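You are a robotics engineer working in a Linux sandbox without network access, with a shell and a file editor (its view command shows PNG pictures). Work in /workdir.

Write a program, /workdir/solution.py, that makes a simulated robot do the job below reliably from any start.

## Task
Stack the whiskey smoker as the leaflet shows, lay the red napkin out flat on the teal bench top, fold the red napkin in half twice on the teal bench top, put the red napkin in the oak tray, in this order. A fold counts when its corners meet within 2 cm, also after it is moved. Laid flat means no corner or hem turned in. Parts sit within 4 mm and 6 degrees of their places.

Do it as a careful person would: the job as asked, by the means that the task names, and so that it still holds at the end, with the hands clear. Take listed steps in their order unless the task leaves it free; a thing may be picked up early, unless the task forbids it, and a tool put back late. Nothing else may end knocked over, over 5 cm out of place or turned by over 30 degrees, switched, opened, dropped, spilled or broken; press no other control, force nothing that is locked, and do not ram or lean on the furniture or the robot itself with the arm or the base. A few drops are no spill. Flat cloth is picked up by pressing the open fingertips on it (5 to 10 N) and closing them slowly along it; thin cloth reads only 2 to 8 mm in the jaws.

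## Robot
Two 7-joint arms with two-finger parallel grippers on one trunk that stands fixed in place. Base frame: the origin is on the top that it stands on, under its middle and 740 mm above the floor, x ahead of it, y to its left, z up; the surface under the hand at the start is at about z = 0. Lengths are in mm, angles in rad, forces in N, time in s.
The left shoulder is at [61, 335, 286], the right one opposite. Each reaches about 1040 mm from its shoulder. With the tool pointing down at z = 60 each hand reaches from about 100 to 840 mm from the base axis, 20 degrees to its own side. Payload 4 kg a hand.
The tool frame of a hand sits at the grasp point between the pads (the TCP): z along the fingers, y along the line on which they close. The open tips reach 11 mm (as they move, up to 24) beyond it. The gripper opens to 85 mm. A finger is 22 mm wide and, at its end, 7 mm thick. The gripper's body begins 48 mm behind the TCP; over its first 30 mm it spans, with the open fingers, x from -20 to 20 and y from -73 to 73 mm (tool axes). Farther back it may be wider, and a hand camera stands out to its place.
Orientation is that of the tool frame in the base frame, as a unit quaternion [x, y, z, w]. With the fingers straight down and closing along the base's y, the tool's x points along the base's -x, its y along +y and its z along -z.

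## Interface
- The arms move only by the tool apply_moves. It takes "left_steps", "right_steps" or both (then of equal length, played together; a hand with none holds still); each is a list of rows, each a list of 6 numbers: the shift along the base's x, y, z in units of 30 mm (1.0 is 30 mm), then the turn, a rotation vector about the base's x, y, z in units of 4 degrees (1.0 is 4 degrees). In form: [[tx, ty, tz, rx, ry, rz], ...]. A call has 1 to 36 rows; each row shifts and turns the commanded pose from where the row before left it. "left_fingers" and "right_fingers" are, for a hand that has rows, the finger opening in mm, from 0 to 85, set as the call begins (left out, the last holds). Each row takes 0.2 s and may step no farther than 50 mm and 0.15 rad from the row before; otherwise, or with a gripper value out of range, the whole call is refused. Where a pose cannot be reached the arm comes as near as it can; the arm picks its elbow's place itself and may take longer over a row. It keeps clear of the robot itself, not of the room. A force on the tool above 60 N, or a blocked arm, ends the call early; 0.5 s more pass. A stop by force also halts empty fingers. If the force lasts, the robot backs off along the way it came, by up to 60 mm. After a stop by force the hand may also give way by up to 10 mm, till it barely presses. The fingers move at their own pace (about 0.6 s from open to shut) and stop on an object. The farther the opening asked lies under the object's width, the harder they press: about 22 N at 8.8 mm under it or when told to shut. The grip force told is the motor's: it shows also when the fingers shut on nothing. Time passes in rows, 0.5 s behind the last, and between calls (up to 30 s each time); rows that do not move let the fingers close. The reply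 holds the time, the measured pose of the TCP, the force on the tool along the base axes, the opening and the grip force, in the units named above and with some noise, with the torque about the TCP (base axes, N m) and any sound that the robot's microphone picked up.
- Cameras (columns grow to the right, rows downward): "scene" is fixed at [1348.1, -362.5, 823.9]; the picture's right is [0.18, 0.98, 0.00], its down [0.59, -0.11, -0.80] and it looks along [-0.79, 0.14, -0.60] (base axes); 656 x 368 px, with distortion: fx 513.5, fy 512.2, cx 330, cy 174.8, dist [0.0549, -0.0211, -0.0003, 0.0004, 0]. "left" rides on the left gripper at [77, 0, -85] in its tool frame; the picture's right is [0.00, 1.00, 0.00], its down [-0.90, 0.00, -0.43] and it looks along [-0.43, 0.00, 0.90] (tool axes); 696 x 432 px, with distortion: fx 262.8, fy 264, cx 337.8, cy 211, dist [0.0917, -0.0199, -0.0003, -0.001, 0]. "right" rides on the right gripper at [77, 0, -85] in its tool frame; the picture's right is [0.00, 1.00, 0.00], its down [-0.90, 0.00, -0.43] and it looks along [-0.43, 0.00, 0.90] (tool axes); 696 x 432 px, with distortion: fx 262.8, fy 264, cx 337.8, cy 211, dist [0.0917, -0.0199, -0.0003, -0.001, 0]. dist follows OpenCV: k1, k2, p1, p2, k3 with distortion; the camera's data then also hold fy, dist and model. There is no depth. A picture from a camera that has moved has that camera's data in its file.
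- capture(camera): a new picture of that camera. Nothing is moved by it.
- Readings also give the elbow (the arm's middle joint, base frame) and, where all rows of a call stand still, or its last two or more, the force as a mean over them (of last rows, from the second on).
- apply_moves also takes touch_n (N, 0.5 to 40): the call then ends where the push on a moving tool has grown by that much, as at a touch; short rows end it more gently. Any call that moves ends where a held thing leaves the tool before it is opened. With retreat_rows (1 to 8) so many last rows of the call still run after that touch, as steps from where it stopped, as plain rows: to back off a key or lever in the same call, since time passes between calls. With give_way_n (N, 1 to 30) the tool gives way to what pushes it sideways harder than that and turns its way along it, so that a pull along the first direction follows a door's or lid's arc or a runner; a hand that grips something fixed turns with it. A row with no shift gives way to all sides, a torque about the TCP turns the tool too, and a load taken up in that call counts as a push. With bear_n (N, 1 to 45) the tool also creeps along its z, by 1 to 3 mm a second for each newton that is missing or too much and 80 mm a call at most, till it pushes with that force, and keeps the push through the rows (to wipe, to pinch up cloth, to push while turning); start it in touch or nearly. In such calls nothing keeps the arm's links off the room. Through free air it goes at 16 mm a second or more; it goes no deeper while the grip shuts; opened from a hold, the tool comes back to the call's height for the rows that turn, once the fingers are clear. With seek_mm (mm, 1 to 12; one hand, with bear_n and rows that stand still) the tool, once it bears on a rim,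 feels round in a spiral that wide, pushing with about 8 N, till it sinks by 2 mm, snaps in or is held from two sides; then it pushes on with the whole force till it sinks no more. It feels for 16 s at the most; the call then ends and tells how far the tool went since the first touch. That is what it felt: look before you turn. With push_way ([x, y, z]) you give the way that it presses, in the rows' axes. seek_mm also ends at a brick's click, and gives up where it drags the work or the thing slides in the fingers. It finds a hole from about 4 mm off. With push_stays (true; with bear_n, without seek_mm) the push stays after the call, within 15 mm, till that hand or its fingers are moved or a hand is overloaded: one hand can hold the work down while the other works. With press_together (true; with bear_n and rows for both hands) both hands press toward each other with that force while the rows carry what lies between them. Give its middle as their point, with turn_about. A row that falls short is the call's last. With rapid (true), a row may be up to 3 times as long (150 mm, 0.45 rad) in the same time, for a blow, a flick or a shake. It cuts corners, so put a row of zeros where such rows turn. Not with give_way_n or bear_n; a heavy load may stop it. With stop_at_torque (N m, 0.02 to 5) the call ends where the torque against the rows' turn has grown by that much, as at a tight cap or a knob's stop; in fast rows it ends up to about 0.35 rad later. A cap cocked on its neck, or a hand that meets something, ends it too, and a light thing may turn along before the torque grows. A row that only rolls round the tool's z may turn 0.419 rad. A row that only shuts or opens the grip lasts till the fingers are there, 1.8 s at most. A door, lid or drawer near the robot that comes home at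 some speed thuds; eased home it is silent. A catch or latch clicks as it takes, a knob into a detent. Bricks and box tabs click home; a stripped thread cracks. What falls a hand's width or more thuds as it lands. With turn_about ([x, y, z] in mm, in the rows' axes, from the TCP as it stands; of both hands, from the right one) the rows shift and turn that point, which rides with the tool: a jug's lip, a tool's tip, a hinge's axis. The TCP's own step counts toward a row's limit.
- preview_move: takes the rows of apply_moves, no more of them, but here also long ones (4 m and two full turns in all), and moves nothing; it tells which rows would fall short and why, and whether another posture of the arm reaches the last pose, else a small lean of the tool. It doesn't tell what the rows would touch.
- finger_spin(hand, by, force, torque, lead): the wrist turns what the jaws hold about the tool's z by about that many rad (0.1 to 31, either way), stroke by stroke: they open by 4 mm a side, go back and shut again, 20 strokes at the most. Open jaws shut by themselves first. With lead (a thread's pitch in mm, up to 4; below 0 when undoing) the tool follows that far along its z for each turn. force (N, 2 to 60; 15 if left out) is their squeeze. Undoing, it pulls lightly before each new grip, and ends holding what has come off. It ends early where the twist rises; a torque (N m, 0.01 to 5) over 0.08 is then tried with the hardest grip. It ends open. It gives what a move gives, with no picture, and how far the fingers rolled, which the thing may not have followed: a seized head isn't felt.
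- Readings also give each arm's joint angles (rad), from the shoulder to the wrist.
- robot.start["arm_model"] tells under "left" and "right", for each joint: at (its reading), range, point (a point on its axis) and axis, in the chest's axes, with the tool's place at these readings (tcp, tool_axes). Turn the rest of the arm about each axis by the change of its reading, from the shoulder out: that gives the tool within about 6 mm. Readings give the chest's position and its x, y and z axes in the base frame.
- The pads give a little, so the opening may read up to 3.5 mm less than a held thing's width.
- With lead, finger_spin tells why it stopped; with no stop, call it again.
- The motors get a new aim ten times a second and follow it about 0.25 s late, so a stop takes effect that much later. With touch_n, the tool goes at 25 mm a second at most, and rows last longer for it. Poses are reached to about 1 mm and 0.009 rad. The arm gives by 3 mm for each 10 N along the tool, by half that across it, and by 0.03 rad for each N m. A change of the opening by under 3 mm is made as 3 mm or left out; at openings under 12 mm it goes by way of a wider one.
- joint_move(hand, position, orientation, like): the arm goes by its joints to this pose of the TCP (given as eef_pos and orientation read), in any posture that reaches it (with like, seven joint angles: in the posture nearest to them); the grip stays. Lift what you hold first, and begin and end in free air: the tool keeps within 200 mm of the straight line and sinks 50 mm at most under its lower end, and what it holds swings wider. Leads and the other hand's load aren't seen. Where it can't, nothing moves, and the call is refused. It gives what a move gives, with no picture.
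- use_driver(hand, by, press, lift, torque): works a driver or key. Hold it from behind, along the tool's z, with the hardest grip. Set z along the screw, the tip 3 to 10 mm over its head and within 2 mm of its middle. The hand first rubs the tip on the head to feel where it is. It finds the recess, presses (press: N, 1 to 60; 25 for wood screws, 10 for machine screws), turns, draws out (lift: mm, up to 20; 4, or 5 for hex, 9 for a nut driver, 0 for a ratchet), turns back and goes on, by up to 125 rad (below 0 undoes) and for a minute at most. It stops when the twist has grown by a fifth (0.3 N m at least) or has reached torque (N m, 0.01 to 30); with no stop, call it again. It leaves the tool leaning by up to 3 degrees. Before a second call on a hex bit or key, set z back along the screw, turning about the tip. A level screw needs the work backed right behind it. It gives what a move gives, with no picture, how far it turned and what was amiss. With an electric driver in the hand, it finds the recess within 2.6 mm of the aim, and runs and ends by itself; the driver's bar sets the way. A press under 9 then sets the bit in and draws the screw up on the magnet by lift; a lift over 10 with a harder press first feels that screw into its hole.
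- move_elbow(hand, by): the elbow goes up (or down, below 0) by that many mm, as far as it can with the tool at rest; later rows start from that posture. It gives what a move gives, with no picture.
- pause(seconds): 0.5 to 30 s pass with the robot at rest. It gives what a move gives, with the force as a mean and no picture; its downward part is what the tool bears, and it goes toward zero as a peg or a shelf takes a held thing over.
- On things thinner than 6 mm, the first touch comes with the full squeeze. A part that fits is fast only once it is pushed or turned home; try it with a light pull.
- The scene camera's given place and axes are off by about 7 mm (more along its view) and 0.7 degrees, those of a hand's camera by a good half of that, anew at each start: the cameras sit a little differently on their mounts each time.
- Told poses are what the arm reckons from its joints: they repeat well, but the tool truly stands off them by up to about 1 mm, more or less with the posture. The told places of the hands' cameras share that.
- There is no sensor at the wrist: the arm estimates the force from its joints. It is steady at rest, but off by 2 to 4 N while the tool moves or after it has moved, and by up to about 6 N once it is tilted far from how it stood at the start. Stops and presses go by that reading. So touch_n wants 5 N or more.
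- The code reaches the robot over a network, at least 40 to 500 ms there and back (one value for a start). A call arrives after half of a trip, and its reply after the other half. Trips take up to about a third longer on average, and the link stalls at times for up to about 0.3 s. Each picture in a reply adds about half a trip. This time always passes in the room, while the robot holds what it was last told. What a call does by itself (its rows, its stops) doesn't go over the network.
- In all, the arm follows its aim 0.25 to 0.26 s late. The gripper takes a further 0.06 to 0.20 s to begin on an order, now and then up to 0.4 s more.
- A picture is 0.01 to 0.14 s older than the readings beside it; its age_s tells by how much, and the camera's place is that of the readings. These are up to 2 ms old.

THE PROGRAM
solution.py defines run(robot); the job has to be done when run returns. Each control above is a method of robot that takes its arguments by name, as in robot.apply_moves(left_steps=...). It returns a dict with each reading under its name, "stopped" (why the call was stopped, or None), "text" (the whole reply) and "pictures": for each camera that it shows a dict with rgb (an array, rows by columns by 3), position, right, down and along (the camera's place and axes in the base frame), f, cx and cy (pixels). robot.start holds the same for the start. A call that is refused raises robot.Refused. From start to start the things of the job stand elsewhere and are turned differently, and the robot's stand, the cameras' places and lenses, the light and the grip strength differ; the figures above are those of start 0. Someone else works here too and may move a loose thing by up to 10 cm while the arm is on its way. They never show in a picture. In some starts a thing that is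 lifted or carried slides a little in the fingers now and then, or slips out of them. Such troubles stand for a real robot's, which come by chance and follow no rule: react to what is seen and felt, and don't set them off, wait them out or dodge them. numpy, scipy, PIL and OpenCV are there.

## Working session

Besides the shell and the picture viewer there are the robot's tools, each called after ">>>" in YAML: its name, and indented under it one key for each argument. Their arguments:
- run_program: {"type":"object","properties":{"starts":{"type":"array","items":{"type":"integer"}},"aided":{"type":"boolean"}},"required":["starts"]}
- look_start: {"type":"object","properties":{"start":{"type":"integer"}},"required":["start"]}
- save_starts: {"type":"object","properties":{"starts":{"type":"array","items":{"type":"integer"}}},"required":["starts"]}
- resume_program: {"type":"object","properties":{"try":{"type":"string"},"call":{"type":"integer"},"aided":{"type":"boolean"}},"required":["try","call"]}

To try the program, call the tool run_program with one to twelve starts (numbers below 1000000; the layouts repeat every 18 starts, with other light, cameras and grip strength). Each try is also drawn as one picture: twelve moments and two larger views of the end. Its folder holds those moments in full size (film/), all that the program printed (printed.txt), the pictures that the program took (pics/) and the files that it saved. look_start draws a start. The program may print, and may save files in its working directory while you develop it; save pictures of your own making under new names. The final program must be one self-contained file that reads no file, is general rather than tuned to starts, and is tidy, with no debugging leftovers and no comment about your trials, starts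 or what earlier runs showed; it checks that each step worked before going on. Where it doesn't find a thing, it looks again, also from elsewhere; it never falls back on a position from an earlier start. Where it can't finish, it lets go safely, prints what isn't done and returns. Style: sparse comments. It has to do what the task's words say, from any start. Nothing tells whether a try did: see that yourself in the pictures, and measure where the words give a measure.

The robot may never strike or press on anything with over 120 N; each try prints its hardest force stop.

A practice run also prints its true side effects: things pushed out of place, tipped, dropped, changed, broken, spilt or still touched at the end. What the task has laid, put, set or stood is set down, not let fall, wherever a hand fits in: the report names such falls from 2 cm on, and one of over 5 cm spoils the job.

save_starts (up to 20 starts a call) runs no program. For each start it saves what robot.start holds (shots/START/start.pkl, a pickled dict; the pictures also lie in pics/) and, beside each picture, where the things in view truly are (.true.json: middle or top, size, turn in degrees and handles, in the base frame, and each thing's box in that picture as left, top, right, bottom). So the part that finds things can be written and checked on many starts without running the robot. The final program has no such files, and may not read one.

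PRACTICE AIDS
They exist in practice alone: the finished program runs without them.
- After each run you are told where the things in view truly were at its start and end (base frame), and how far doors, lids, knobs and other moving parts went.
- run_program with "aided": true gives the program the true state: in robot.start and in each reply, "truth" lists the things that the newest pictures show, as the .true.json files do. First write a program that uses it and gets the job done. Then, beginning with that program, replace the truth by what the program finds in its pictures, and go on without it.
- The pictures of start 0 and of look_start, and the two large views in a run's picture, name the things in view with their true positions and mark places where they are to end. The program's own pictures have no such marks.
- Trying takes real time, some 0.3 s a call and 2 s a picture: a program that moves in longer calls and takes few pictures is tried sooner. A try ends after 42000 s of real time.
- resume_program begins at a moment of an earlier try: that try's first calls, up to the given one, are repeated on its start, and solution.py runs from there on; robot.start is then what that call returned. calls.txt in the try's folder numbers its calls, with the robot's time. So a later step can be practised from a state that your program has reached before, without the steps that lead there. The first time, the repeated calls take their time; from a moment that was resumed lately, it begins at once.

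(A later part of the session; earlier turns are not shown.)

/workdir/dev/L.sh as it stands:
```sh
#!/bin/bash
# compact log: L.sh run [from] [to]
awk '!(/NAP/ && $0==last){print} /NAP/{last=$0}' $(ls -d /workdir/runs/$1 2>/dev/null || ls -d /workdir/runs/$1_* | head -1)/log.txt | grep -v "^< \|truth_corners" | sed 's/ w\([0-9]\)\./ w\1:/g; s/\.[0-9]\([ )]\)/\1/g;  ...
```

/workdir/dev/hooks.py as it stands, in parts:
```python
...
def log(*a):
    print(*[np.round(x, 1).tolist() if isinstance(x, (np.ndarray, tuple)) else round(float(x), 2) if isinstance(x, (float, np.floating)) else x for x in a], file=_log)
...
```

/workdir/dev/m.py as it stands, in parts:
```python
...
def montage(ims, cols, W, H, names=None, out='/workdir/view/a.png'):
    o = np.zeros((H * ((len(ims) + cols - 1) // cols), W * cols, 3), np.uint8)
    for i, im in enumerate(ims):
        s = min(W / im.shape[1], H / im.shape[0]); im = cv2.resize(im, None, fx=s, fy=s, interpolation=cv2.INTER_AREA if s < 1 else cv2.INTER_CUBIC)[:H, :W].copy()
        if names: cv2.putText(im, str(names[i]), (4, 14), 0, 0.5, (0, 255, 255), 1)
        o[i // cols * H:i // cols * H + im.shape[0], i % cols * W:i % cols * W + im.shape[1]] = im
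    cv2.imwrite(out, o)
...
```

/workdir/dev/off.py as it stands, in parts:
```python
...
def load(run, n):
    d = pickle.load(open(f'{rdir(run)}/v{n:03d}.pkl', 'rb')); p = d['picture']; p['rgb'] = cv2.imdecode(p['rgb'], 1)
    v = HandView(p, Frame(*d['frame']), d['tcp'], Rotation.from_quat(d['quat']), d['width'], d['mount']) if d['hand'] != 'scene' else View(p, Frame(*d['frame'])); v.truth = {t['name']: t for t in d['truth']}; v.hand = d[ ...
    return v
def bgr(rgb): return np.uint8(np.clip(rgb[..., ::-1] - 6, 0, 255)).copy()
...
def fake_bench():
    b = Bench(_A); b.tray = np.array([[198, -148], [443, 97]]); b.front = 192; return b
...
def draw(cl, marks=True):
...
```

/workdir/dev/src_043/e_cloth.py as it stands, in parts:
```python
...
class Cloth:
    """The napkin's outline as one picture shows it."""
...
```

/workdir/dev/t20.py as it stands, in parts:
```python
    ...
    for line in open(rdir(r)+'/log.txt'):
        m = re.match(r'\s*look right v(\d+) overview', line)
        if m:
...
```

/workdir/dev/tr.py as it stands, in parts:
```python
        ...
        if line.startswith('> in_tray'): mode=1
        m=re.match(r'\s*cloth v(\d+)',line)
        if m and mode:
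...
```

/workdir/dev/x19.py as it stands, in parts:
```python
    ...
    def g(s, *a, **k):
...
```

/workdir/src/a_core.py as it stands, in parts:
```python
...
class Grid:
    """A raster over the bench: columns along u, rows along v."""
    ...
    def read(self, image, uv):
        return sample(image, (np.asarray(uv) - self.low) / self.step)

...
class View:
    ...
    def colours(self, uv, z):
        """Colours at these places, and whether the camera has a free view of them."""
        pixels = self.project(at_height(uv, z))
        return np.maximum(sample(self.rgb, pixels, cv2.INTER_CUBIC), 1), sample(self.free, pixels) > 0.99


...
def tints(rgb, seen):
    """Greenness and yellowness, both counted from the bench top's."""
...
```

```bash
cd /workdir; for s in 38 39 44 45 46 41; do echo == $s; awk '/^> second_fold/{p=1} /^< second_fold/{exit} p' runs/046_start$s/log.txt | grep -E "^(> second|RES|  look right)|^ #.*l\(.*r\(|bear" | sed 's/, / /g; s/RES //; s/\.[0-9]//g; s/ p-\?0//g; s/ s-\?0//g' | awk '/look right/{printf " %s", $3; next}{printf "\n%s", $0}' | cut -c1-140; done
```

```text
== 38

> second_fold [[-149 42] [179 40]] [[-153 208] [181 203]]
grip_hems [[-150 205 5] [177 202 -6] [176 206 -7] [-147 209 8]] top 12 max 327 s 35
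 #176 t334 r(-143 51 22 h180 r-0) w45 g1 Fz8 {'bear_n': 8} 
gather [[-150 205 5] [176 201 -5] [175 205 -6] [-147 209 8]] top 19 max 326 s 37 v038
 #181 t344 l(170 216 22 h76 r62) w2 g24 Fz-0 r(160 49 31 h180 r25) w2 g24 Fz2  
second_fold [[182 201 14] [180 203 -1] [183 207 0] [174 206 17]] top 26 max 19 s 39 v040
second_fold [[182 202 14] [180 204 -2] [182 208 -1] [174 207 17]] top 31 max 20 s 42 v043
second_fold [[182 202 14] [180 204 -2] [182 208 -1] [174 207 17]] top 31 max 20 s 44 v045
drop_hems [[186 209 11] [179 203 -6] [182 207 -5] [170 213 21]] top 25 max 30 s 46
== 39

> second_fold [[-150 40] [180 40]] [[-153 205] [181 195]]
grip_hems [[-151 204 6] [174 193 -14] [179 199 -12] [-144 207 9]] top 18 max 331 s 38
 #183 t341 r(-143 48 22 h180 r0) w45 g1 Fz5 {'bear_n': 8} 
gather [[-151 204 6] [172 199 -6] [175 199 -5] [-145 207 9]] top 20 max 326 s 40 v041
 #188 t352 l(175 218 22 h76 r62) w1 g43 Fz0 r(161 48 30 h180 r25) w2 g43 Fz1  
second_fold [[182 204 14] [173 201 -2] [177 201 -1] [172 209 17]] top 30 max 21 s 42 v043
second_fold [[182 204 14] [172 201 -2] [177 201 -1] [172 209 17]] top 26 max 20 s 45 v046
second_fold [[182 204 14] [172 201 -2] [177 201 -1] [172 209 17]] top 26 max 20 s 47 v048
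iron [[182 204 14] [172 201 -2] [177 201 -1] [172 209 17]] top 25 max 20 s 49 v050
drop_hems [[188 215 -9] [173 199 -6] [177 199 -5] [185 217 -10]] top 17 max 22 s 51
== 44

> second_fold [[-148 43] [181 41]] [[-156 209] [181 200]]
grip_hems [[-153 200 6] [170 194 -13] [180 200 -13] [-149 208 11]] top 15 max 334 s 35
 #174 t371 r(-141 51 23 h181 r-0) w45 g1 Fz4 {'bear_n': 8} 
gather [[-153 199 6] [168 199 -9] [174 201 -8] [-149 208 11]] top 20 max 327 s 37 v038
 #179 t384 l(175 216 21 h76 r63 s-1) w1 g41 Fz-0 r(161 50 31 h180 r25) w5 g8 Fz1  
second_fold [[182 198 11] [169 199 -8] [175 201 -7] [173 208 17]] top 24 max 27 s 39 v040
second_fold [[181 199 12] [168 201 -9] [174 203 -9] [173 209 17]] top 24 max 28 s 42 v043
second_fold [[181 199 12] [168 201 -9] [174 203 -9] [173 209 17]] top 24 max 28 s 44 v045
iron [[181 199 12] [168 201 -9] [174 203 -9] [173 209 17]] top 24 max 28 s 46 v047
drop_hems [[188 203 1] [168 200 -10] [175 202 -9] [186 211 2]] top 17 max 24 s 48
== 45

> second_fold [[-152 41] [180 41]] [[-155 207] [178 195]]
grip_hems [[-153 206 6] [174 190 -14] [178 203 -11] [-149 208 8]] top 13 max 331 s 38
 #193 t336 r(-145 50 22 h180 r-0) w44 g0 Fz5 {'bear_n': 8} 
gather [[-153 206 6] [170 200 -7] [172 202 -6] [-149 208 8]] top 19 max 326 s 40 v041
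 #198 t346 l(167 217 22 h76 r62) w2 g20 Fz1 r(161 50 32 h180 r25) w2 g20 Fz1  
second_fold [[181 203 14] [173 202 -1] [176 203 0] [172 207 16]] top 25 max 18 s 42 v043
second_fold [[181 203 14] [174 203 -1] [176 204 0] [172 207 16]] top 31 max 17 s 45 v046
second_fold [[181 203 14] [174 203 -1] [176 204 0] [172 207 16]] top 31 max 17 s 47 v048
drop_hems [[197 210 -2] [173 201 -6] [176 203 -6] [193 212 -8]] top 16 max 26 s 49
== 46

> second_fold [[-151 39] [178 40]] [[-156 200] [173 205]]
grip_hems [[-145 202 7] [174 201 -7] [176 206 -5] [-143 204 9]] top 20 max 322 s 38
 #186 t350 r(-144 48 22 h180 r-0) w46 g1 Fz8 {'bear_n': 8} 
gather [[-145 201 7] [172 201 -3] [173 206 -2] [-142 204 9]] top 15 max 318 s 40 v041
 #191 t361 l(168 219 23 h76 r62) w1 g24 Fz1 r(159 50 31 h180 r25) w1 g24 Fz1  
second_fold [[167 206 16] [173 201 -3] [175 205 -2] [160 209 19]] top 22 max 26 s 42 v043
second_fold [[167 206 17] [174 201 -4] [175 205 -3] [160 209 19]] top 20 max 28 s 45 v046
second_fold [[167 206 17] [174 201 -4] [175 205 -3] [160 209 19]] top 20 max 28 s 47 v048
drop_hems [[169 209 6] [174 201 -5] [176 206 -2] [173 206 6]] top 15 max 15 s 49
== 41

> second_fold [[-157 37] [177 37]] [[-155 198] [177 199]]
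grip_hems [[177 203 0] [175 200 0] [-151 199 6] [-148 205 10]] top 13 max 328 s 41
 #215 t404 r(-150 44 22 h180 r-0) w44 g0 Fz6 {'bear_n': 8} 
gather [[175 199 3] [174 195 2] [-152 198 6] [-148 204 10]] top 19 max 327 s 43 v044
 #220 t414 l(165 216 21 h76 r63) w2 g31 Fz-0 r(160 47 31 h180 r25) w1 g31 Fz0  
 #221 t415 l(165 217 23 h76 r62) w2 g31 Fz-2 r(158 48 31 h180 r25) w1 g31 Fz-1  
second_fold [[173 201 0] [173 197 0] [176 198 12] [169 205 16]] top 23 max 19 s 45 v046
second_fold [[174 206 0] [173 203 -1] [177 203 13] [169 210 17]] top 29 max 20 s 48 v049
second_fold [[174 206 0] [173 203 -1] [176 203 13] [169 210 17]] top 29 max 20 s 50 v051
drop_hems [[173 205 -3] [173 202 -3] [178 205 12] [165 214 2]] top 29 max 19 s 52
```

```bash
cd /workdir/dev; cat > rw.py <<'P'
"""rw.py cols w x0 y0 x1 y1 run:n,n : crops of raw hand pictures"""
from off import *
cols,size=int(sys.argv[1]),int(sys.argv[2]); x0,y0,x1,y1=map(int,sys.argv[3:7]); ims=[];names=[]
for spec in sys.argv[7:]:
    run,ns=spec.split(':')
    for n in ns.split(','):
        ims.append(bgr(load(run,int(n)).rgb)[y0:y1,x0:x1]); names.append(run[-2:]+' '+n)
montage(ims,cols,size,size*(y1-y0)//(x1-x0),names)
P
python3 rw.py 4 440 190 120 490 380 046_start39:41,43,46,48 046_start46:41,43,46,48 046_start41:44,46,49,51 046_start38:38,40,43,45
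```

```text
(no output)
```

View /workdir/view/a.png

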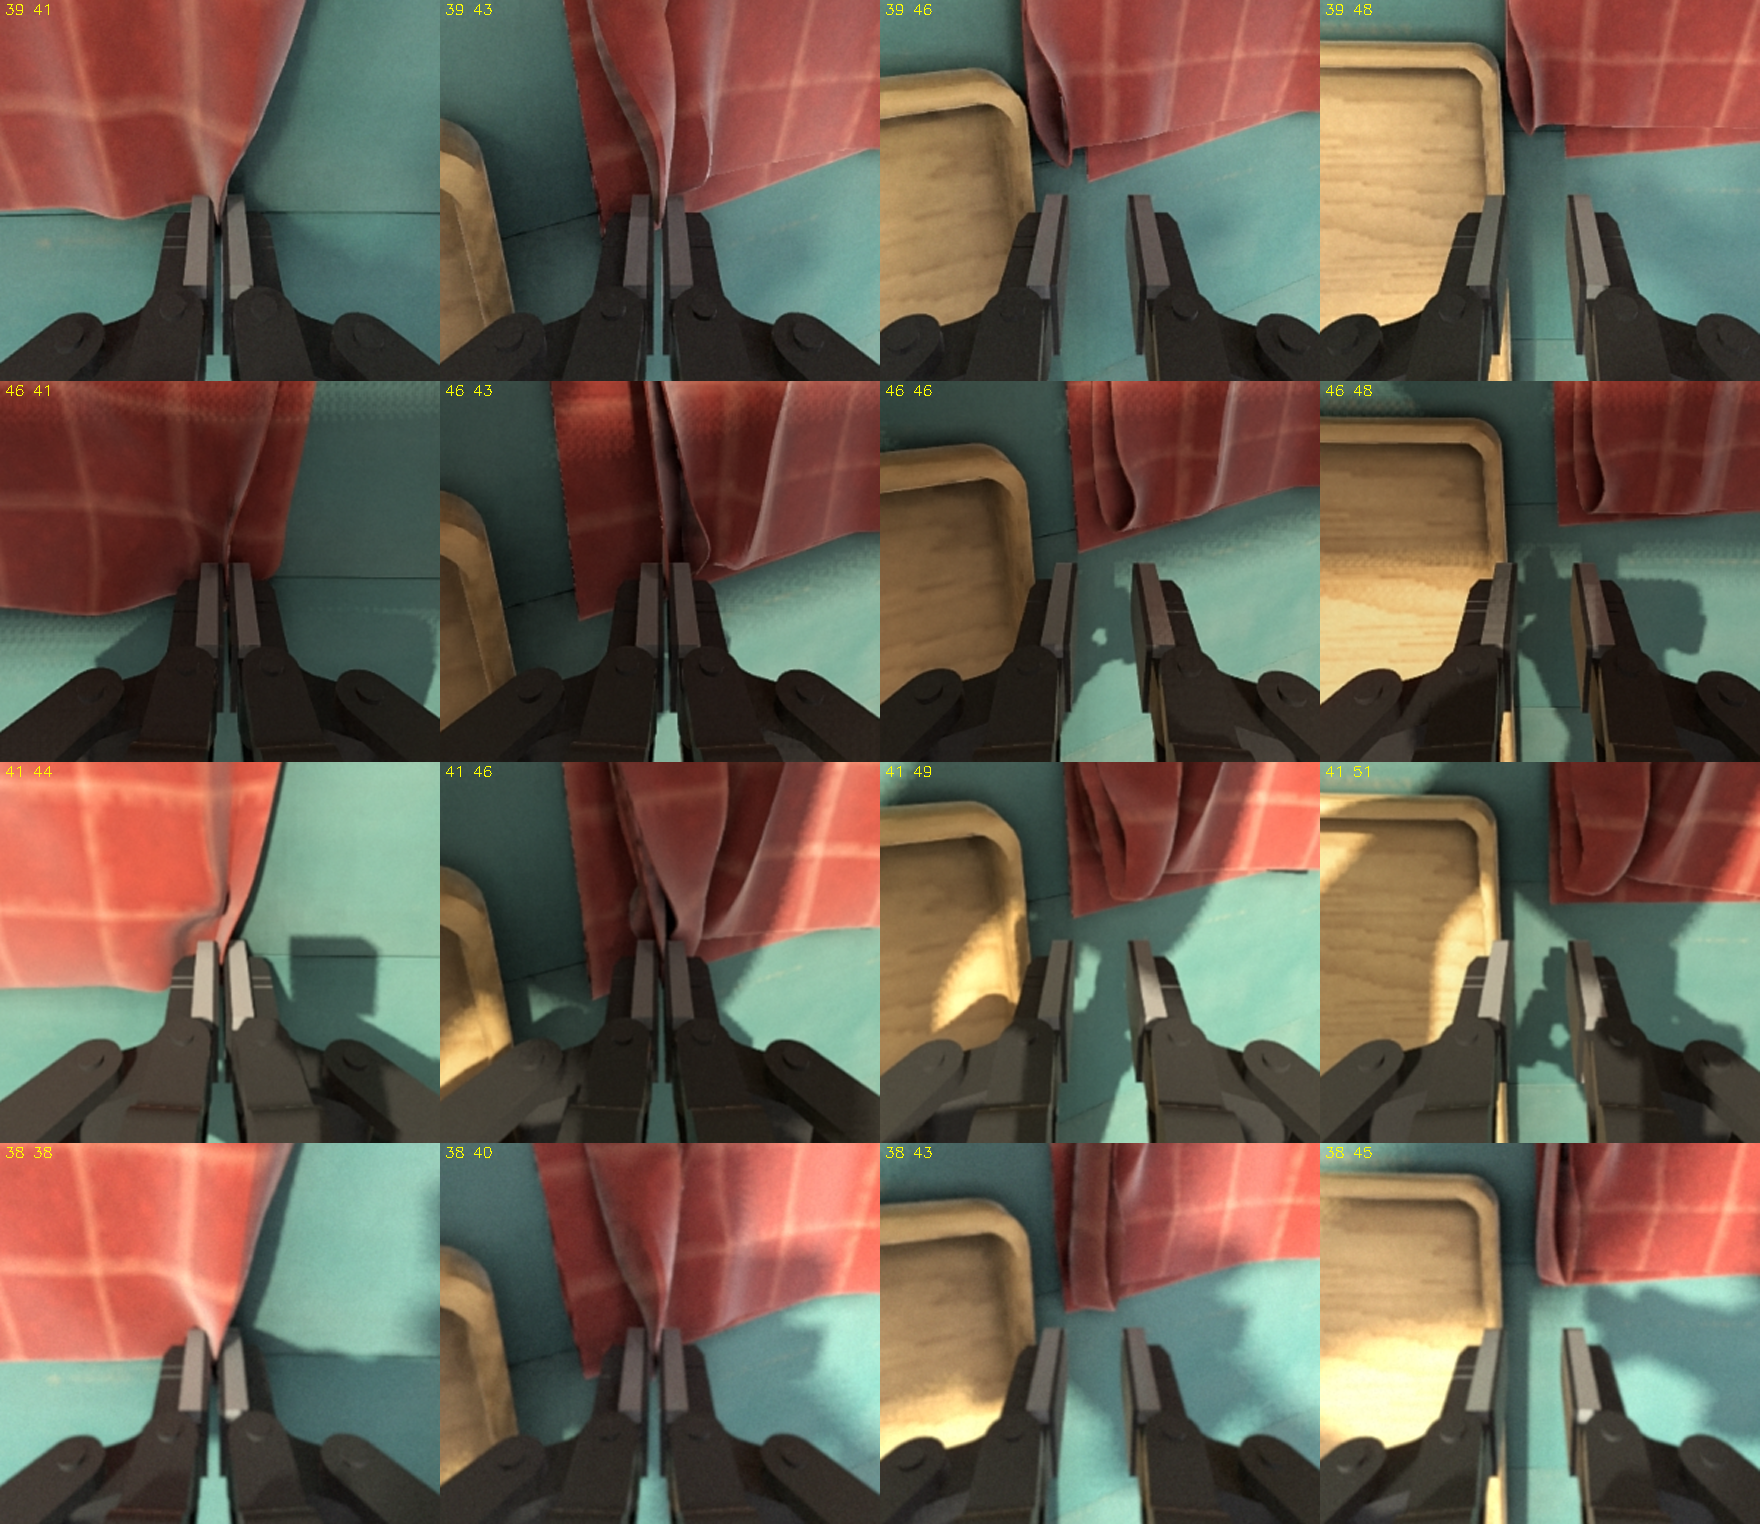

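```bash
cd /workdir/dev; for s in 40 42 43 44 45 47 48 49; do echo -n "$s: "; awk '/^> second_fold/{p=1} /^< second_fold True/{exit} p' ../runs/046_start$s/log.txt | grep -E "look right|^< grip_hems|^< second" | awk '{printf "%s ", $3}'; echo; done; python3 - <<'P'
import subprocess,re
specs=[]
for s in (40,42,43,44,45,47,48,49):
    L=open(f'/workdir/runs/046_start{s}/log.txt').read()
    L=L[L.index('> second_fold'):L.index('< second_fold True')]
    v=[int(x) for x in re.findall(r'look right v(\d+)',L)]
    v=v[-5:-1] if 'RES iron' in L else v[-4:]
    specs.append(f'046_start{s}:{v[0]},{v[1]},{v[3]}')
subprocess.run(['python3','rw.py','6','330','220','110','460','330']+specs)
P
```

```text
40: [-151.7, v041 False [-150.6, v047 v049 v052 v054 v056 
42: [-144.2, v037 v039 v042 v044 
43: [-153.3, v037 v039 v042 v044 
44: [-155.6, v038 v040 v043 v045 v047 
45: [-149.3, v041 v043 v046 v048 
47: [-144.0, v038 v040 v043 v045 v047 
48: [-152.5, v044 v046 v049 v051 v053 
49: [-155.7, v034 v036 v039 v041 v043 
```

View /workdir/view/a.png

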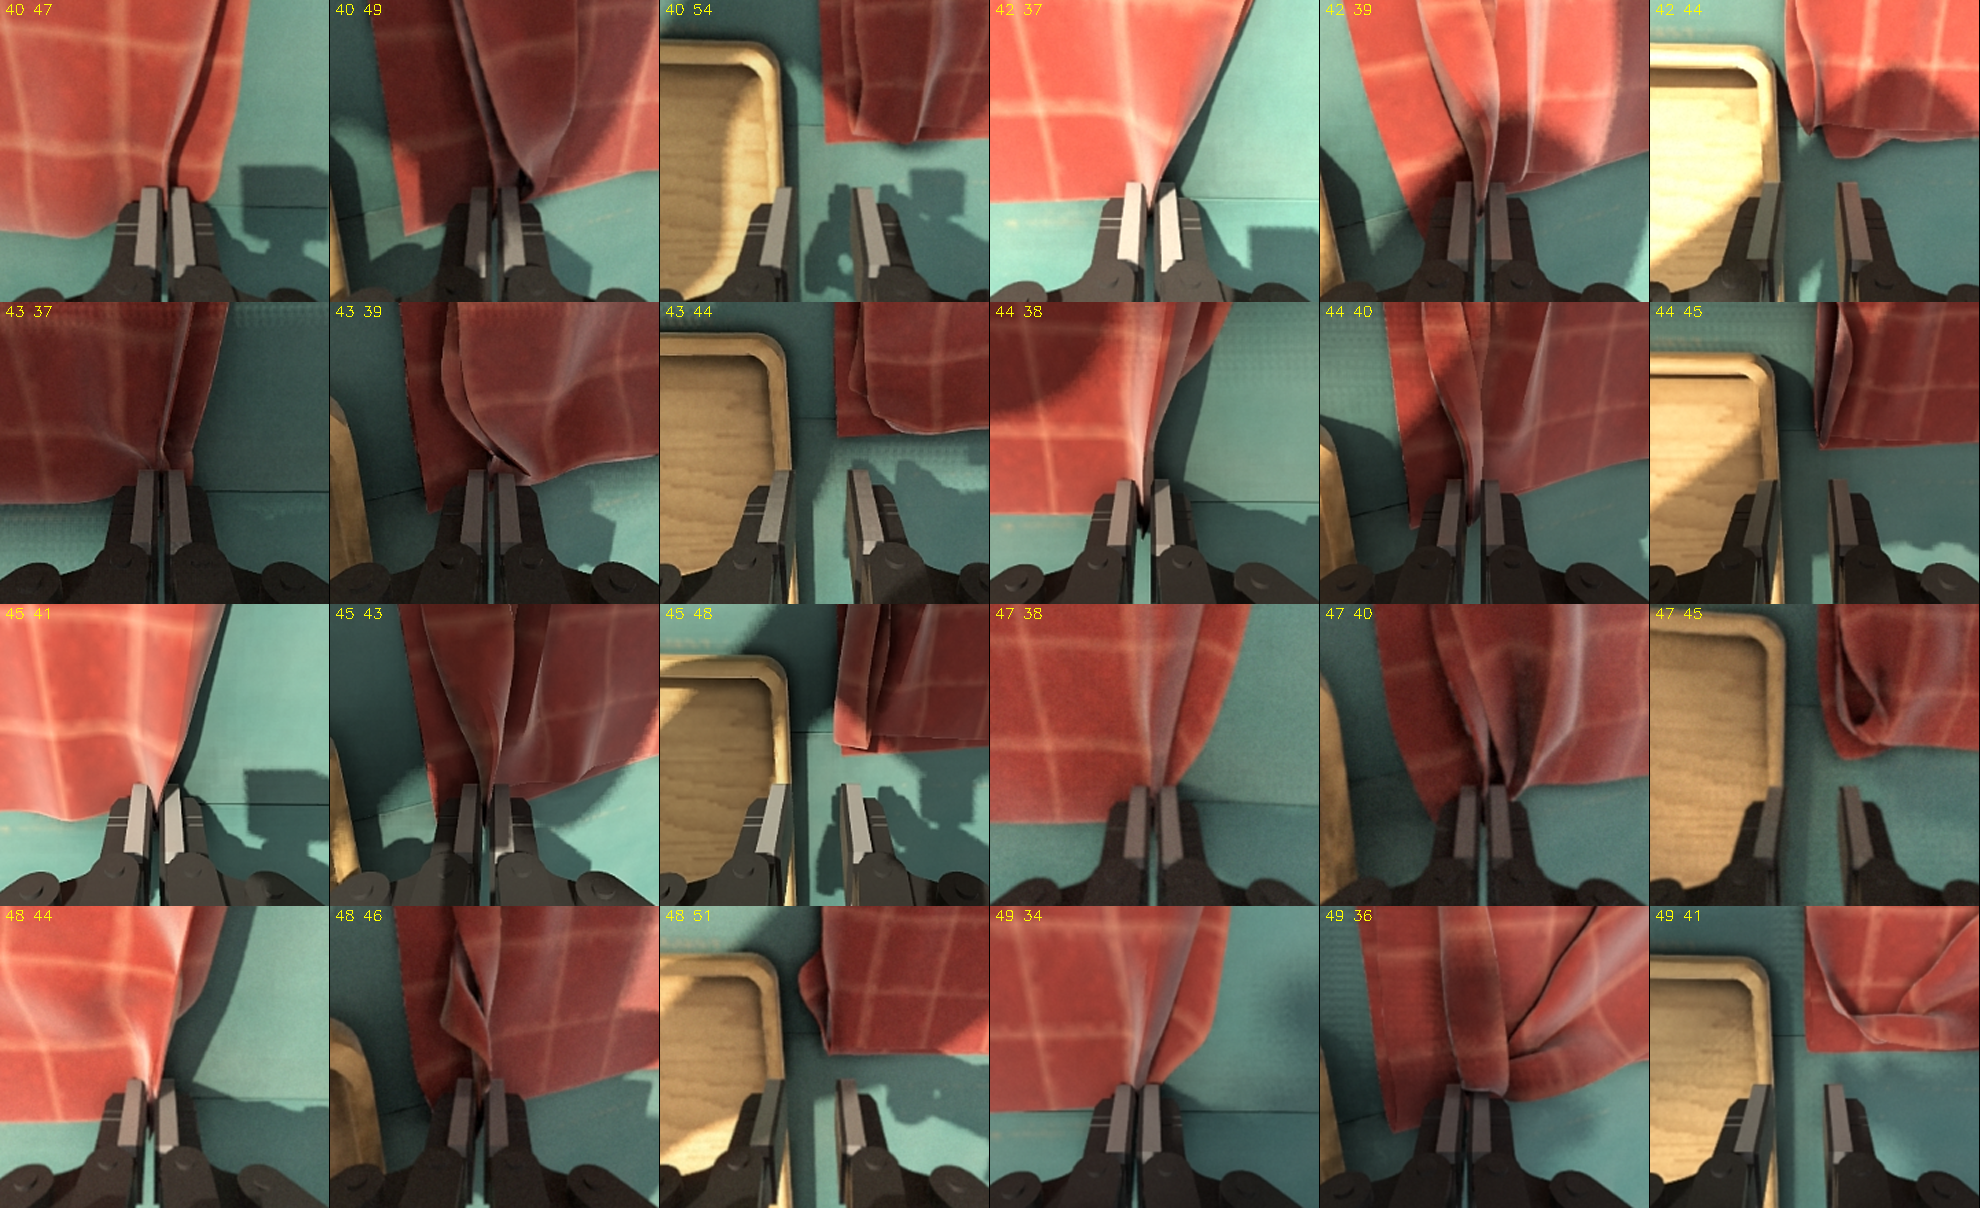

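```bash
cd /workdir; for d in runs/046_*; do echo -n "${d: -2}: "; awk '/^> grip_hems/{p=1} p&&/^ #/{l=$0} /^RES grip_hems/{if(p){match(l,/w[0-9.]+ g[0-9]+/); printf "%s %s | ", substr(l,RSTART,RLENGTH), $0; p=0}}' $d/log.txt | sed 's/RES grip_hems//g; s/, / /g; s/top [0-9.]* max [0-9]* s [0-9]*//g' | cut -c1-200; echo; done | grep -v '^$'; dev/L.sh 046_start39 | awk '/^> grip_hems/{p=1} /^> in_tray/{exit} p' | grep "^ #" | grep " l(" | cut -c1-100
```

```text
38: w2.0 g24  [[-150 205 5] [177 202 -6] [176 206 -7] [-147 209 8]]  | w2.7 g24  [[195 208 10] [180 203 6] [182 208 8] [197 210 10]]  | 
39: w1.7 g43  [[-151 204 6] [174 193 -14] [179 199 -12] [-144 207 9]]  | w2.3 g43  [[188 220 15] [172 201 6] [176 203 7] [186 219 14]]  | 
40: w1.5 g32  [[-148 194 2] [177 200 -9] [182 204 -4] [-147 203 7]]  | w2.1 g32  [[-147 202 7] [176 201 -8] [180 204 -2] [-149 206 10]]  | w3.3 g32  [[177 212 11] [171 193 3] [182 206 8] [174 210 10]]  | 
41: w2.0 g31  [[177 203 0] [175 200 0] [-151 199 6] [-148 205 10]]  | w3.6 g31  [[173 205 8] [173 202 6] [178 206 9] [163 215 11]]  | 
42: w2.0 g24  [[-146 203 6] [180 195 0] [185 204 -4] [-139 206 8]]  | w2.8 g24  [[190 219 15] [182 192 1] [188 200 7] [182 218 13]]  | 
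43: w1.6 g21  [[-136 211 12] [182 193 1] [169 191 -31] [-151 204 6]]  | w1.6 g22  [[141 100 2] [180 192 1] [169 189 -32] [173 202 7]]  | 
44: w1.7 g40  [[-153 200 6] [170 194 -13] [180 200 -13] [-149 208 11]]  | w2.7 g41  [[189 204 9] [169 201 6] [178 204 8] [187 210 11]]  | 
45: w2.0 g20  [[-153 206 6] [174 190 -14] [178 203 -11] [-149 208 8]]  | w2.3 g20  [[196 210 11] [172 200 4] [175 202 6] [194 212 11]]  | 
46: w1.6 g23  [[-145 202 7] [174 201 -7] [176 206 -5] [-143 204 9]]  | w3.1 g24  [[169 210 11] [175 202 7] [177 206 9] [174 206 9]]  | 
47: w1.6 g33  [[-144 202 6] [182 182 1] [192 181 1] [-134 204 9]]  | w1.9 g33  [[187 199 6] [178 187 0] [185 189 0] [179 201 6]]  | 
48: w1.5 g35  [[-149 200 7] [172 190 -11] [192 184 1] [-135 205 11]]  | w1.9 g34  [[192 203 8] [166 189 1] [188 190 4] [99 101 2]]  | 
49: w1.7 g30  [[-143 209 11] [176 204 -11] [181 195 -15] [-142 194 0]]  | w2.9 g31  [[176 219 15] [171 214 12] [176 208 11] [40 71 14]]  | w0.0 g18  [[173 207 -6] [-160 182 1] [-145 201 -31] [181 199 -8]]
 #175 t329 l(-148 245 5 h120 r62 s-173) w44 g0 Fz2  
 #176 t331 l(-147 205 31 h116 r61 s-175) w44 g0 Fz1  
 #177 t333 l(-142 217 14 h116 r62 s-175) w1:7 g42 Fz0  
 #178 t334 l(-142 216 14 h116 r62 s-175) w1:7 g43 Fz-0  
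 #203 t369 l(175 218 27 h76 r62) w13 g0 Fz-1  
 #204 t371 l(165 258 50 h76 r62) w13 g0 Fz-1  
 #205 t374 l(166 256 161 h110) w13 g0 Fz1  
 #207 t378 l(248 -29 329 h90 p-5) w85 g0 Fz0 r(-231 -60 330 h135) w0:0 g34 Fz0  
 #211 t388 l(179 248 2 h105 r70) w44 g0 Fz0  
 #212 t391 l(179 209 30 h105 r70) w44 g0 Fz-0  
 #213 t392 l(180 216 13 h105 r71) w2:3 g43 Fz5  
 #214 t394 l(180 216 13 h105 r71) w2:3 g43 Fz5  
 #223 t408 l(406 70 45 h108 r55) w14 g0 Fz0  
 #224 t410 l(419 108 70 h108 r55) w14 g0 Fz0  
 #225 t413 l(419 107 159 h110 p-10 r4) w14 g0 Fz0  
```

```bash
cd /workdir/dev; python3 - <<'P'
import subprocess,re
specs=[]
for s in (39,45,43,48,49,47):
    L=open(f'/workdir/runs/046_start{s}/log.txt').read()
    L=L[L.index('> second_fold'):]
    v=[int(x) for x in re.findall(r'look left v(\d+) g',L)]
    specs.append(f'046_start{s}:{v[0]},{v[1]},{v[2]}')
print(specs)
subprocess.run(['python3','rw.py','6','330','170','60','510','330']+specs)
P
```

```text
['046_start39:39,44,55', '046_start45:39,44,53', '046_start43:35,40,49', '046_start48:42,47,58', '046_start49:32,37,48', '046_start47:36,41,52']
```

View /workdir/view/a.png

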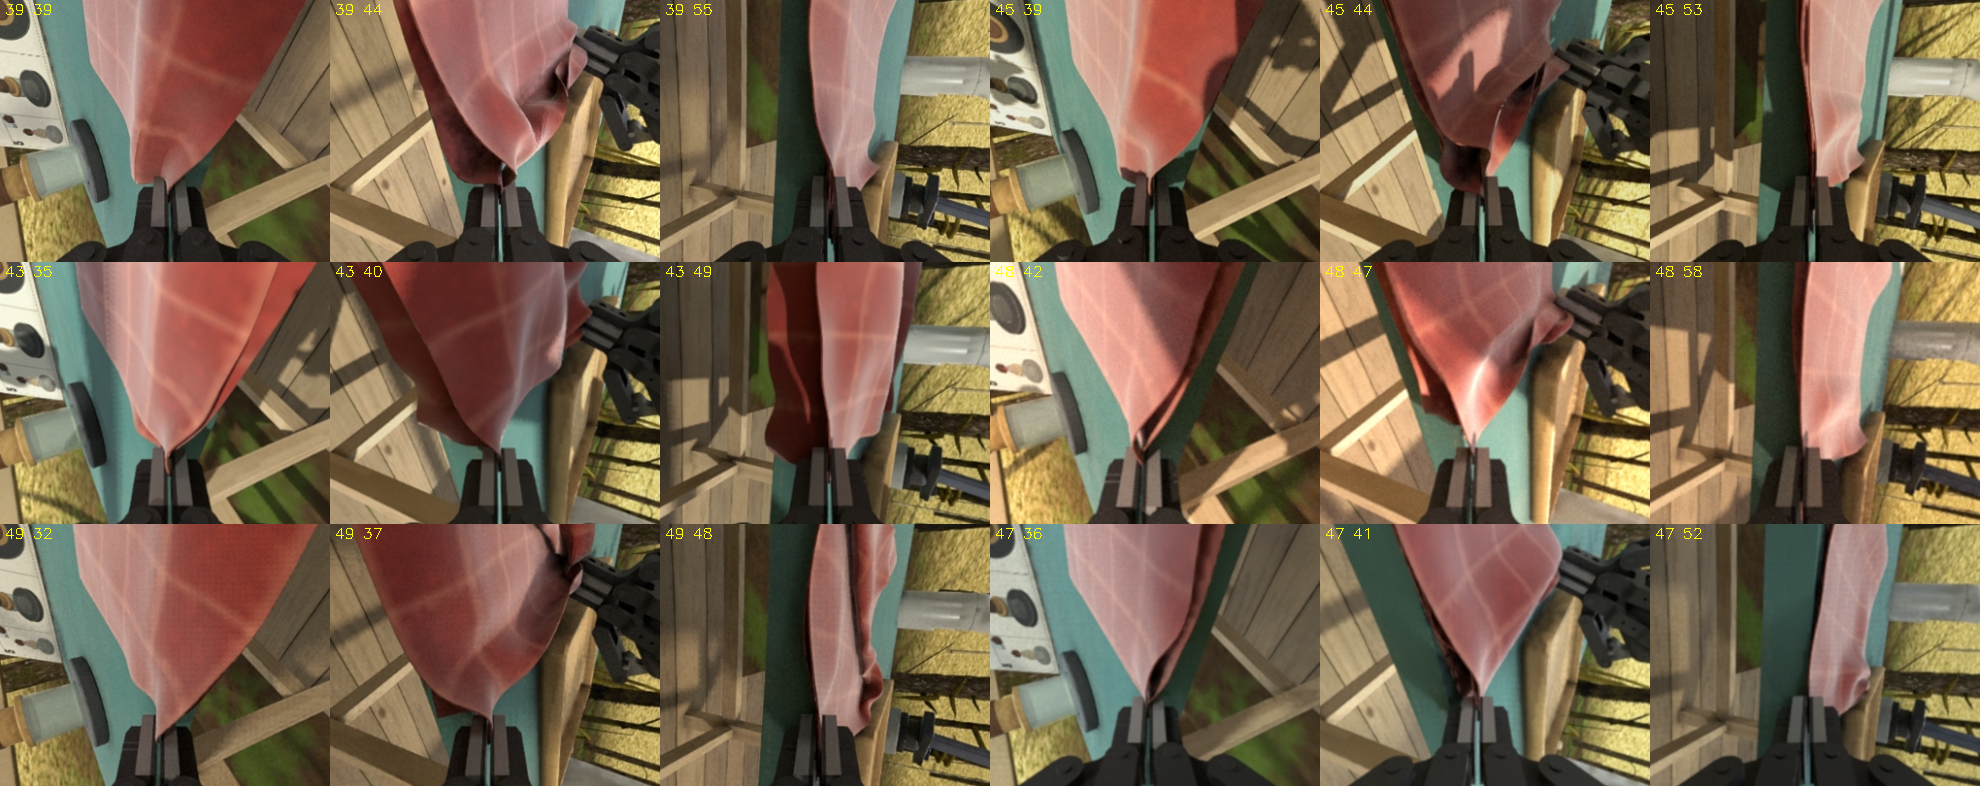

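```bash
cd /workdir; for d in runs/046_*; do echo "== ${d: -2}"; awk '/^STACKED/{p=1} /^FLAT/{exit} p' $d/log.txt | grep -E "look right v[0-9]+ overview|NAP|^box \[332.0, 332|^box \[332, 332|^> (smooth|spread)" | awk '/overview/{v=$3; o=1; next} /NAP/{if(o){n=$0}; o=0; next} /^box/{if($0!~/None/){print v, n, $0}; next} {print}' | sed 's/, / /g; s/\.0//g; s/NAP //; s/box \[332 332 13\]//; s/open.*top//; s/(\[[-0-9 ]*\] \([0-9]*\))/\1/g' | awk '/^>/{printf " %s", $2; next}{printf "\n%s", $0}'; echo; done | grep -v '^$' | cut -c1-150
```

```text
== 38
 spread
v028   [[-162 153 1] [166 138 1] [147 -183 22] [-141 -152 12]]  22  [2 1 3 27] smooth
v029   [[-172 146 1] [156 130 1] [136 -187 27] [-165 -175 12]]  27  [6 1 3 15] spread
v032   [[-181 -190 1] [134 -165 10] [126 154 1] [-201 123 1]]  13  [11 1 6 9] smooth
v033   [[-181 -190 1] [141 -174 11] [126 154 1] [-201 123 1]]  13  [5 1 6 9]
== 39
 spread
v031   [[-161 154 1] [168 138 1] [146 -184 19] [-139 -151 7]]  19  [0 1 2 26] smooth
v032   [[-161 154 1] [168 138 1] [146 -184 19] [-150 -165 14]]  19  [1 1 2 17] spread
v035   [[-182 -175 1] [135 -162 10] [142 160 1] [-184 154 1]]  10  [12 3 7 6] smooth
v036   [[-182 -175 1] [142 -170 10] [142 160 1] [-184 154 1]]  10  [5 3 6 6]
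== 40
 spread
v030   [[-165 147 1] [164 133 1] [149 -195 9] [-149 -157 18]]  18  [2 1 2 19] smooth
v031   [[-172 141 1] [156 125 1] [142 -203 11] [-168 -178 14]]  15  [3 0 2 17] spread
v036   [[-180 -206 22] [120 -167 11] [93 154 1] [-235 112 1]]  29  [9 4 5 8]
== 41
 spread spread
v034   [[137 -189 1] [173 132 2] [-161 166 1] [-177 -147 1]]  8  [3 1 0 17] smooth
v035   [[137 -189 1] [173 132 2] [-161 166 1] [-177 -147 1]]  8  [2 1 0 16] spread
v038   [[134 144 1] [133 -180 13] [-177 -181 16] [-184 123 13]]  16  [13 3 13 12] smooth smooth smooth
v039   [[134 144 1] [142 -186 5] [-180 -185 14] [-191 130 16]]  16  [7 3 6 9]
== 42
 spread spread
v031   [[-180 -174 1] [135 -164 9] [145 155 1] [-183 152 1]]  9  [11 2 5 8] smooth
v032   [[-180 -174 1] [141 -171 10] [145 155 1] [-183 152 1]]  10  [4 2 5 8]
== 43
 spread
v031   [[-165 151 1] [162 144 1] [149 -176 26] [-139 -157 14]]  26  [5 1 2 21] smooth
v032   [[-165 151 1] [162 144 1] [149 -176 26] [-155 -177 21]]  26  [5 0 2 5]
== 44
 spread
v028   [[-163 152 1] [163 136 1] [149 -184 21] [-141 -154 11]]  21  [0 2 3 25] smooth
v029   [[-173 145 1] [155 129 1] [138 -189 25] [-165 -176 12]]  25  [4 2 2 15] spread
v032   [[-173 -173 1] [137 -163 9] [149 160 1] [-182 159 1]]  11  [12 1 4 7] smooth
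v033   [[-173 -173 1] [143 -170 9] [149 160 1] [-182 159 1]]  11  [5 1 4 7]
== 45
 spread
v028   [[-166 154 1] [160 142 1] [145 -179 21] [-143 -151 12]]  21  [0 1 2 27] smooth
v029   [[-166 154 1] [160 142 1] [145 -179 21] [-143 -151 12]]  21  [1 1 2 27] spread spread
v035   [[-174 -167 4] [139 -137 10] [138 182 1] [-190 165 1]]  10  [17 1 7 3] smooth
v036   [[-174 -167 4] [147 -145 14] [138 182 1] [-190 165 1]]  14  [10 1 6 3]
== 46
 spread spread spread
v036   [[-171 -169 8] [144 -173 11] [158 154 1] [-164 163 1]]  16  [9 1 8 4]
== 47
 spread
v028   [[-164 151 1] [166 135 1] [152 -193 6] [-140 -153 8]]  11  [3 1 3 25] smooth
v029   [[-164 151 1] [166 135 1] [152 -193 6] [-150 -164 14]]  14  [3 1 3 15] spread
v032   [[-175 -175 5] [136 -164 10] [144 154 1] [-181 152 1]]  10  [15 3 7 9] smooth
v033   [[-175 -175 5] [143 -171 10] [144 154 1] [-181 152 1]]  10  [8 2 7 7]
== 48
 spread
v034   [[-165 154 1] [162 142 1] [152 -185 21] [-142 -155 13]]  21  [3 1 2 25] smooth
v036   [[-178 142 1] [150 133 1] [144 -194 20] [-164 -180 12]]  20  [3 1 2 15] spread
v039   [[-180 -175 1] [138 -163 9] [147 158 1] [-182 156 1]]  9  [10 2 6 6]
== 49
 spread
v028   [[-157 156 1] [172 142 1] [144 -178 26] [-138 -151 11]]  26  [6 1 3 25] smooth
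v029   [[-157 156 1] [172 142 1] [144 -178 26] [-158 -169 18]]  26  [6 1 2 6]
```

```bash
cd /workdir; tail -8 runs/046_start38/log.txt | cut -c1-200; tail -6 runs/046_start45/log.txt | cut -c1-200;  grep -B3 -A3 "left the" runs/046_start38/log.txt | cut -c1-220 | head -20; cd dev; python3 - <<'P'
from off import *
ims=[]
for r,n in (('046_start38',57),('046_start45',60)):
    v=load(r,n); b=fake_bench(); c=Cloth(v,b); ims+= [cv2.resize(bgr(v.rgb),(600,600)), draw(c)]
montage(ims,4,400,400,['']*4)
P
```

```text
 #219 t407 l(265.1 70.0 300.4 h90 p0 r-0 s0) w85.2 g0 Fz2  
   J [[0.1, -0.1, -0.4, 2.0, -0.0, 1.3, 0.3]] was [0.1, -0.1, -0.4, 2.0, -0.0, 1.3, 0.3]
 #220 t408 r(-0.4 -60.6 430.5 h180 p10 r-0 s0) w85.2 g0 Fz-0  
   J [[-0.2, 0.1, -0.9, 1.4, 0.1, 1.5, 0.1]] was [-0.2, 0.1, -0.9, 1.4, 0.1, 1.5, 0.1]
  look right v057 overview
  cloth v057 area 0.03 whole 1 (276 -99 f9.7) (282 71 f10.8)
  NAP [[419, 66, 12], [413, 61, 7], [412, 66, 7], [423, 66, 12]] open 0.24 top 38.0
FAILED the napkin was not found
 #237 t402 r(0.6 -60.2 429.9 h180 p10 r0 s0) w85.2 g0 Fz-0  
   J [[0.1, 0.1, -0.6, 1.4, 0.0, 1.5, 0.1]] was [0.1, 0.1, -0.6, 1.4, 0.0, 1.5, 0.1]
  look right v060 overview
  cloth v060 area 0.04 whole 1 (279 -105 f10.5) (254 62 f11.1) (249 26 f9.5) (258 -109 f10.6)
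  NAP [[414, 72, 10], [399, 59, 7], [398, 63, 7], [414, 73, 7]] open 0.24 top 38.0
FAILED the napkin was not found
 #155 t286 l(124.7 -11.2 23.4 h87 p0 r-0 s0) w45.2 g0 Fz2 {'bear_n': 8} 
 #156 t287 r(-176.5 -35.3 25.4 h265 p0 r-0 s0) w45.2 g0 Fz0  
 #157 t289 r(-178.0 -34.0 22.8 h265 p-0 r0 s0) w45.6 g1 Fz8 {'bear_n': 8} 
 #158 t291 l(124.6 -11.1 26.9 h87 p0 r-0 s0) w4.4 g0 Fz2 r(-177.4 -34.5 25.7 h265 p0 r0 s0) w4.4 g0 Fz2  in row 3 (left hand): the held thing left the tool; the comman
 #159 t292 l(124.7 -11.1 28.1 h87 p0 r-0 s0) w2.0 g24 Fz1 r(-177.5 -35.0 26.5 h265 p0 r0 s0) w2.0 g23 Fz-0  
 #160 t299 l(164.3 56.7 34.6 h90 p0 r-0 s0) w2.0 g24 Fz1 r(-141.0 57.7 34.5 h270 p-0 r0 s0) w2.0 g24 Fz0  
 #161 t300 l(163.3 56.4 26.1 h90 p0 r-0 s0) w2.0 g24 Fz8 r(-140.3 58.7 25.6 h270 p-0 r0 s0) w2.0 g24 Fz4  
```

View /workdir/view/a.png

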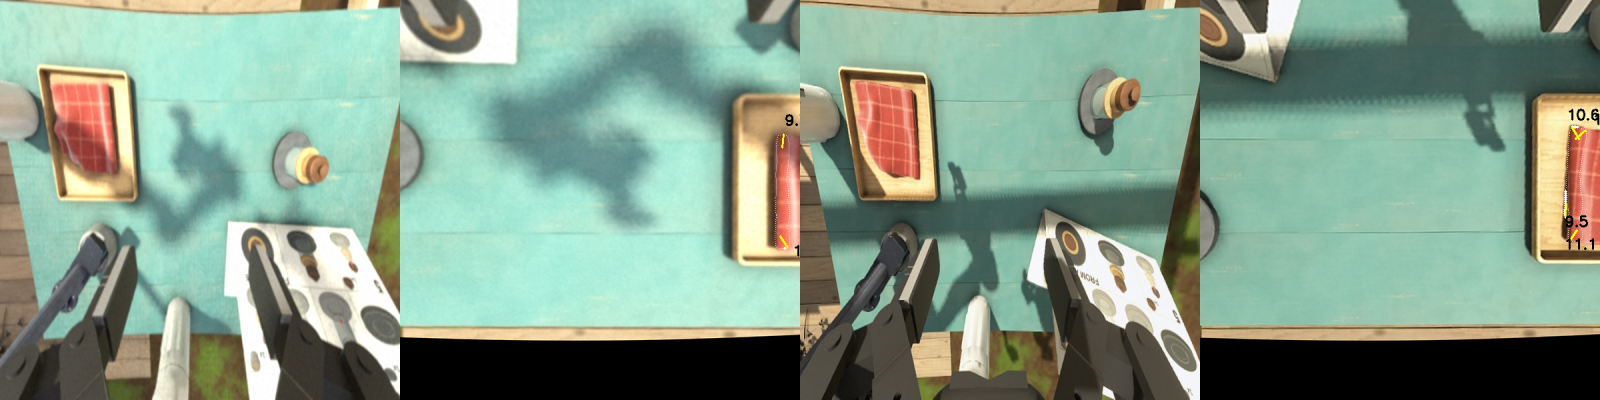

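```bash
cd /workdir/dev; cat > t27.py <<'P'
from off import *
import re
ims=[];names=[]
for d in sorted(glob.glob('/workdir/runs/046*'))+sorted(glob.glob('/workdir/runs/043*'))[:6]:
    run=d.split('/')[-1]; L=open(d+'/log.txt').read()
    if '> in_tray' not in L: continue
    L=L[L.index('> in_tray'):]; ns=[int(x) for x in re.findall(r'cloth v(\d+)',L)[:2]]
    im=np.zeros((200,300,3),np.uint8)
    for n,ch in zip(ns,(1,2)):
        v=load(run,n); g=Grid((100,-200),(480,260),1.5); rgb,seen=v.colours(g.uv,8); gr,ye=tints(rgb,seen)
        H=np.histogram2d(ye[seen],gr[seen],(200,300),((-0.15,0.45),(-0.8,0.1)))[0][::-1]
        im[...,ch]=np.clip(60*np.log1p(H),0,255)
    P=lambda g,y:(int((g+0.8)/0.9*300),int((0.45-y)/0.6*200))
    cv2.line(im,P(-0.37,-0.15),P(-0.37,0.45),(255,80,0)); cv2.line(im,P(-0.8,0),P(0.1,0),(90,90,90))
    cv2.line(im,P(-0.22,-0.15),P(-0.22,0.45),(120,40,0))
    cv2.line(im,P(-0.25,0.0),P(-0.6,0.28),(255,255,255))
    ims.append(im); names.append(run[-2:])
montage(ims,5,360,240,names)
P
python3 t27.py
```

```text
(no output)
```

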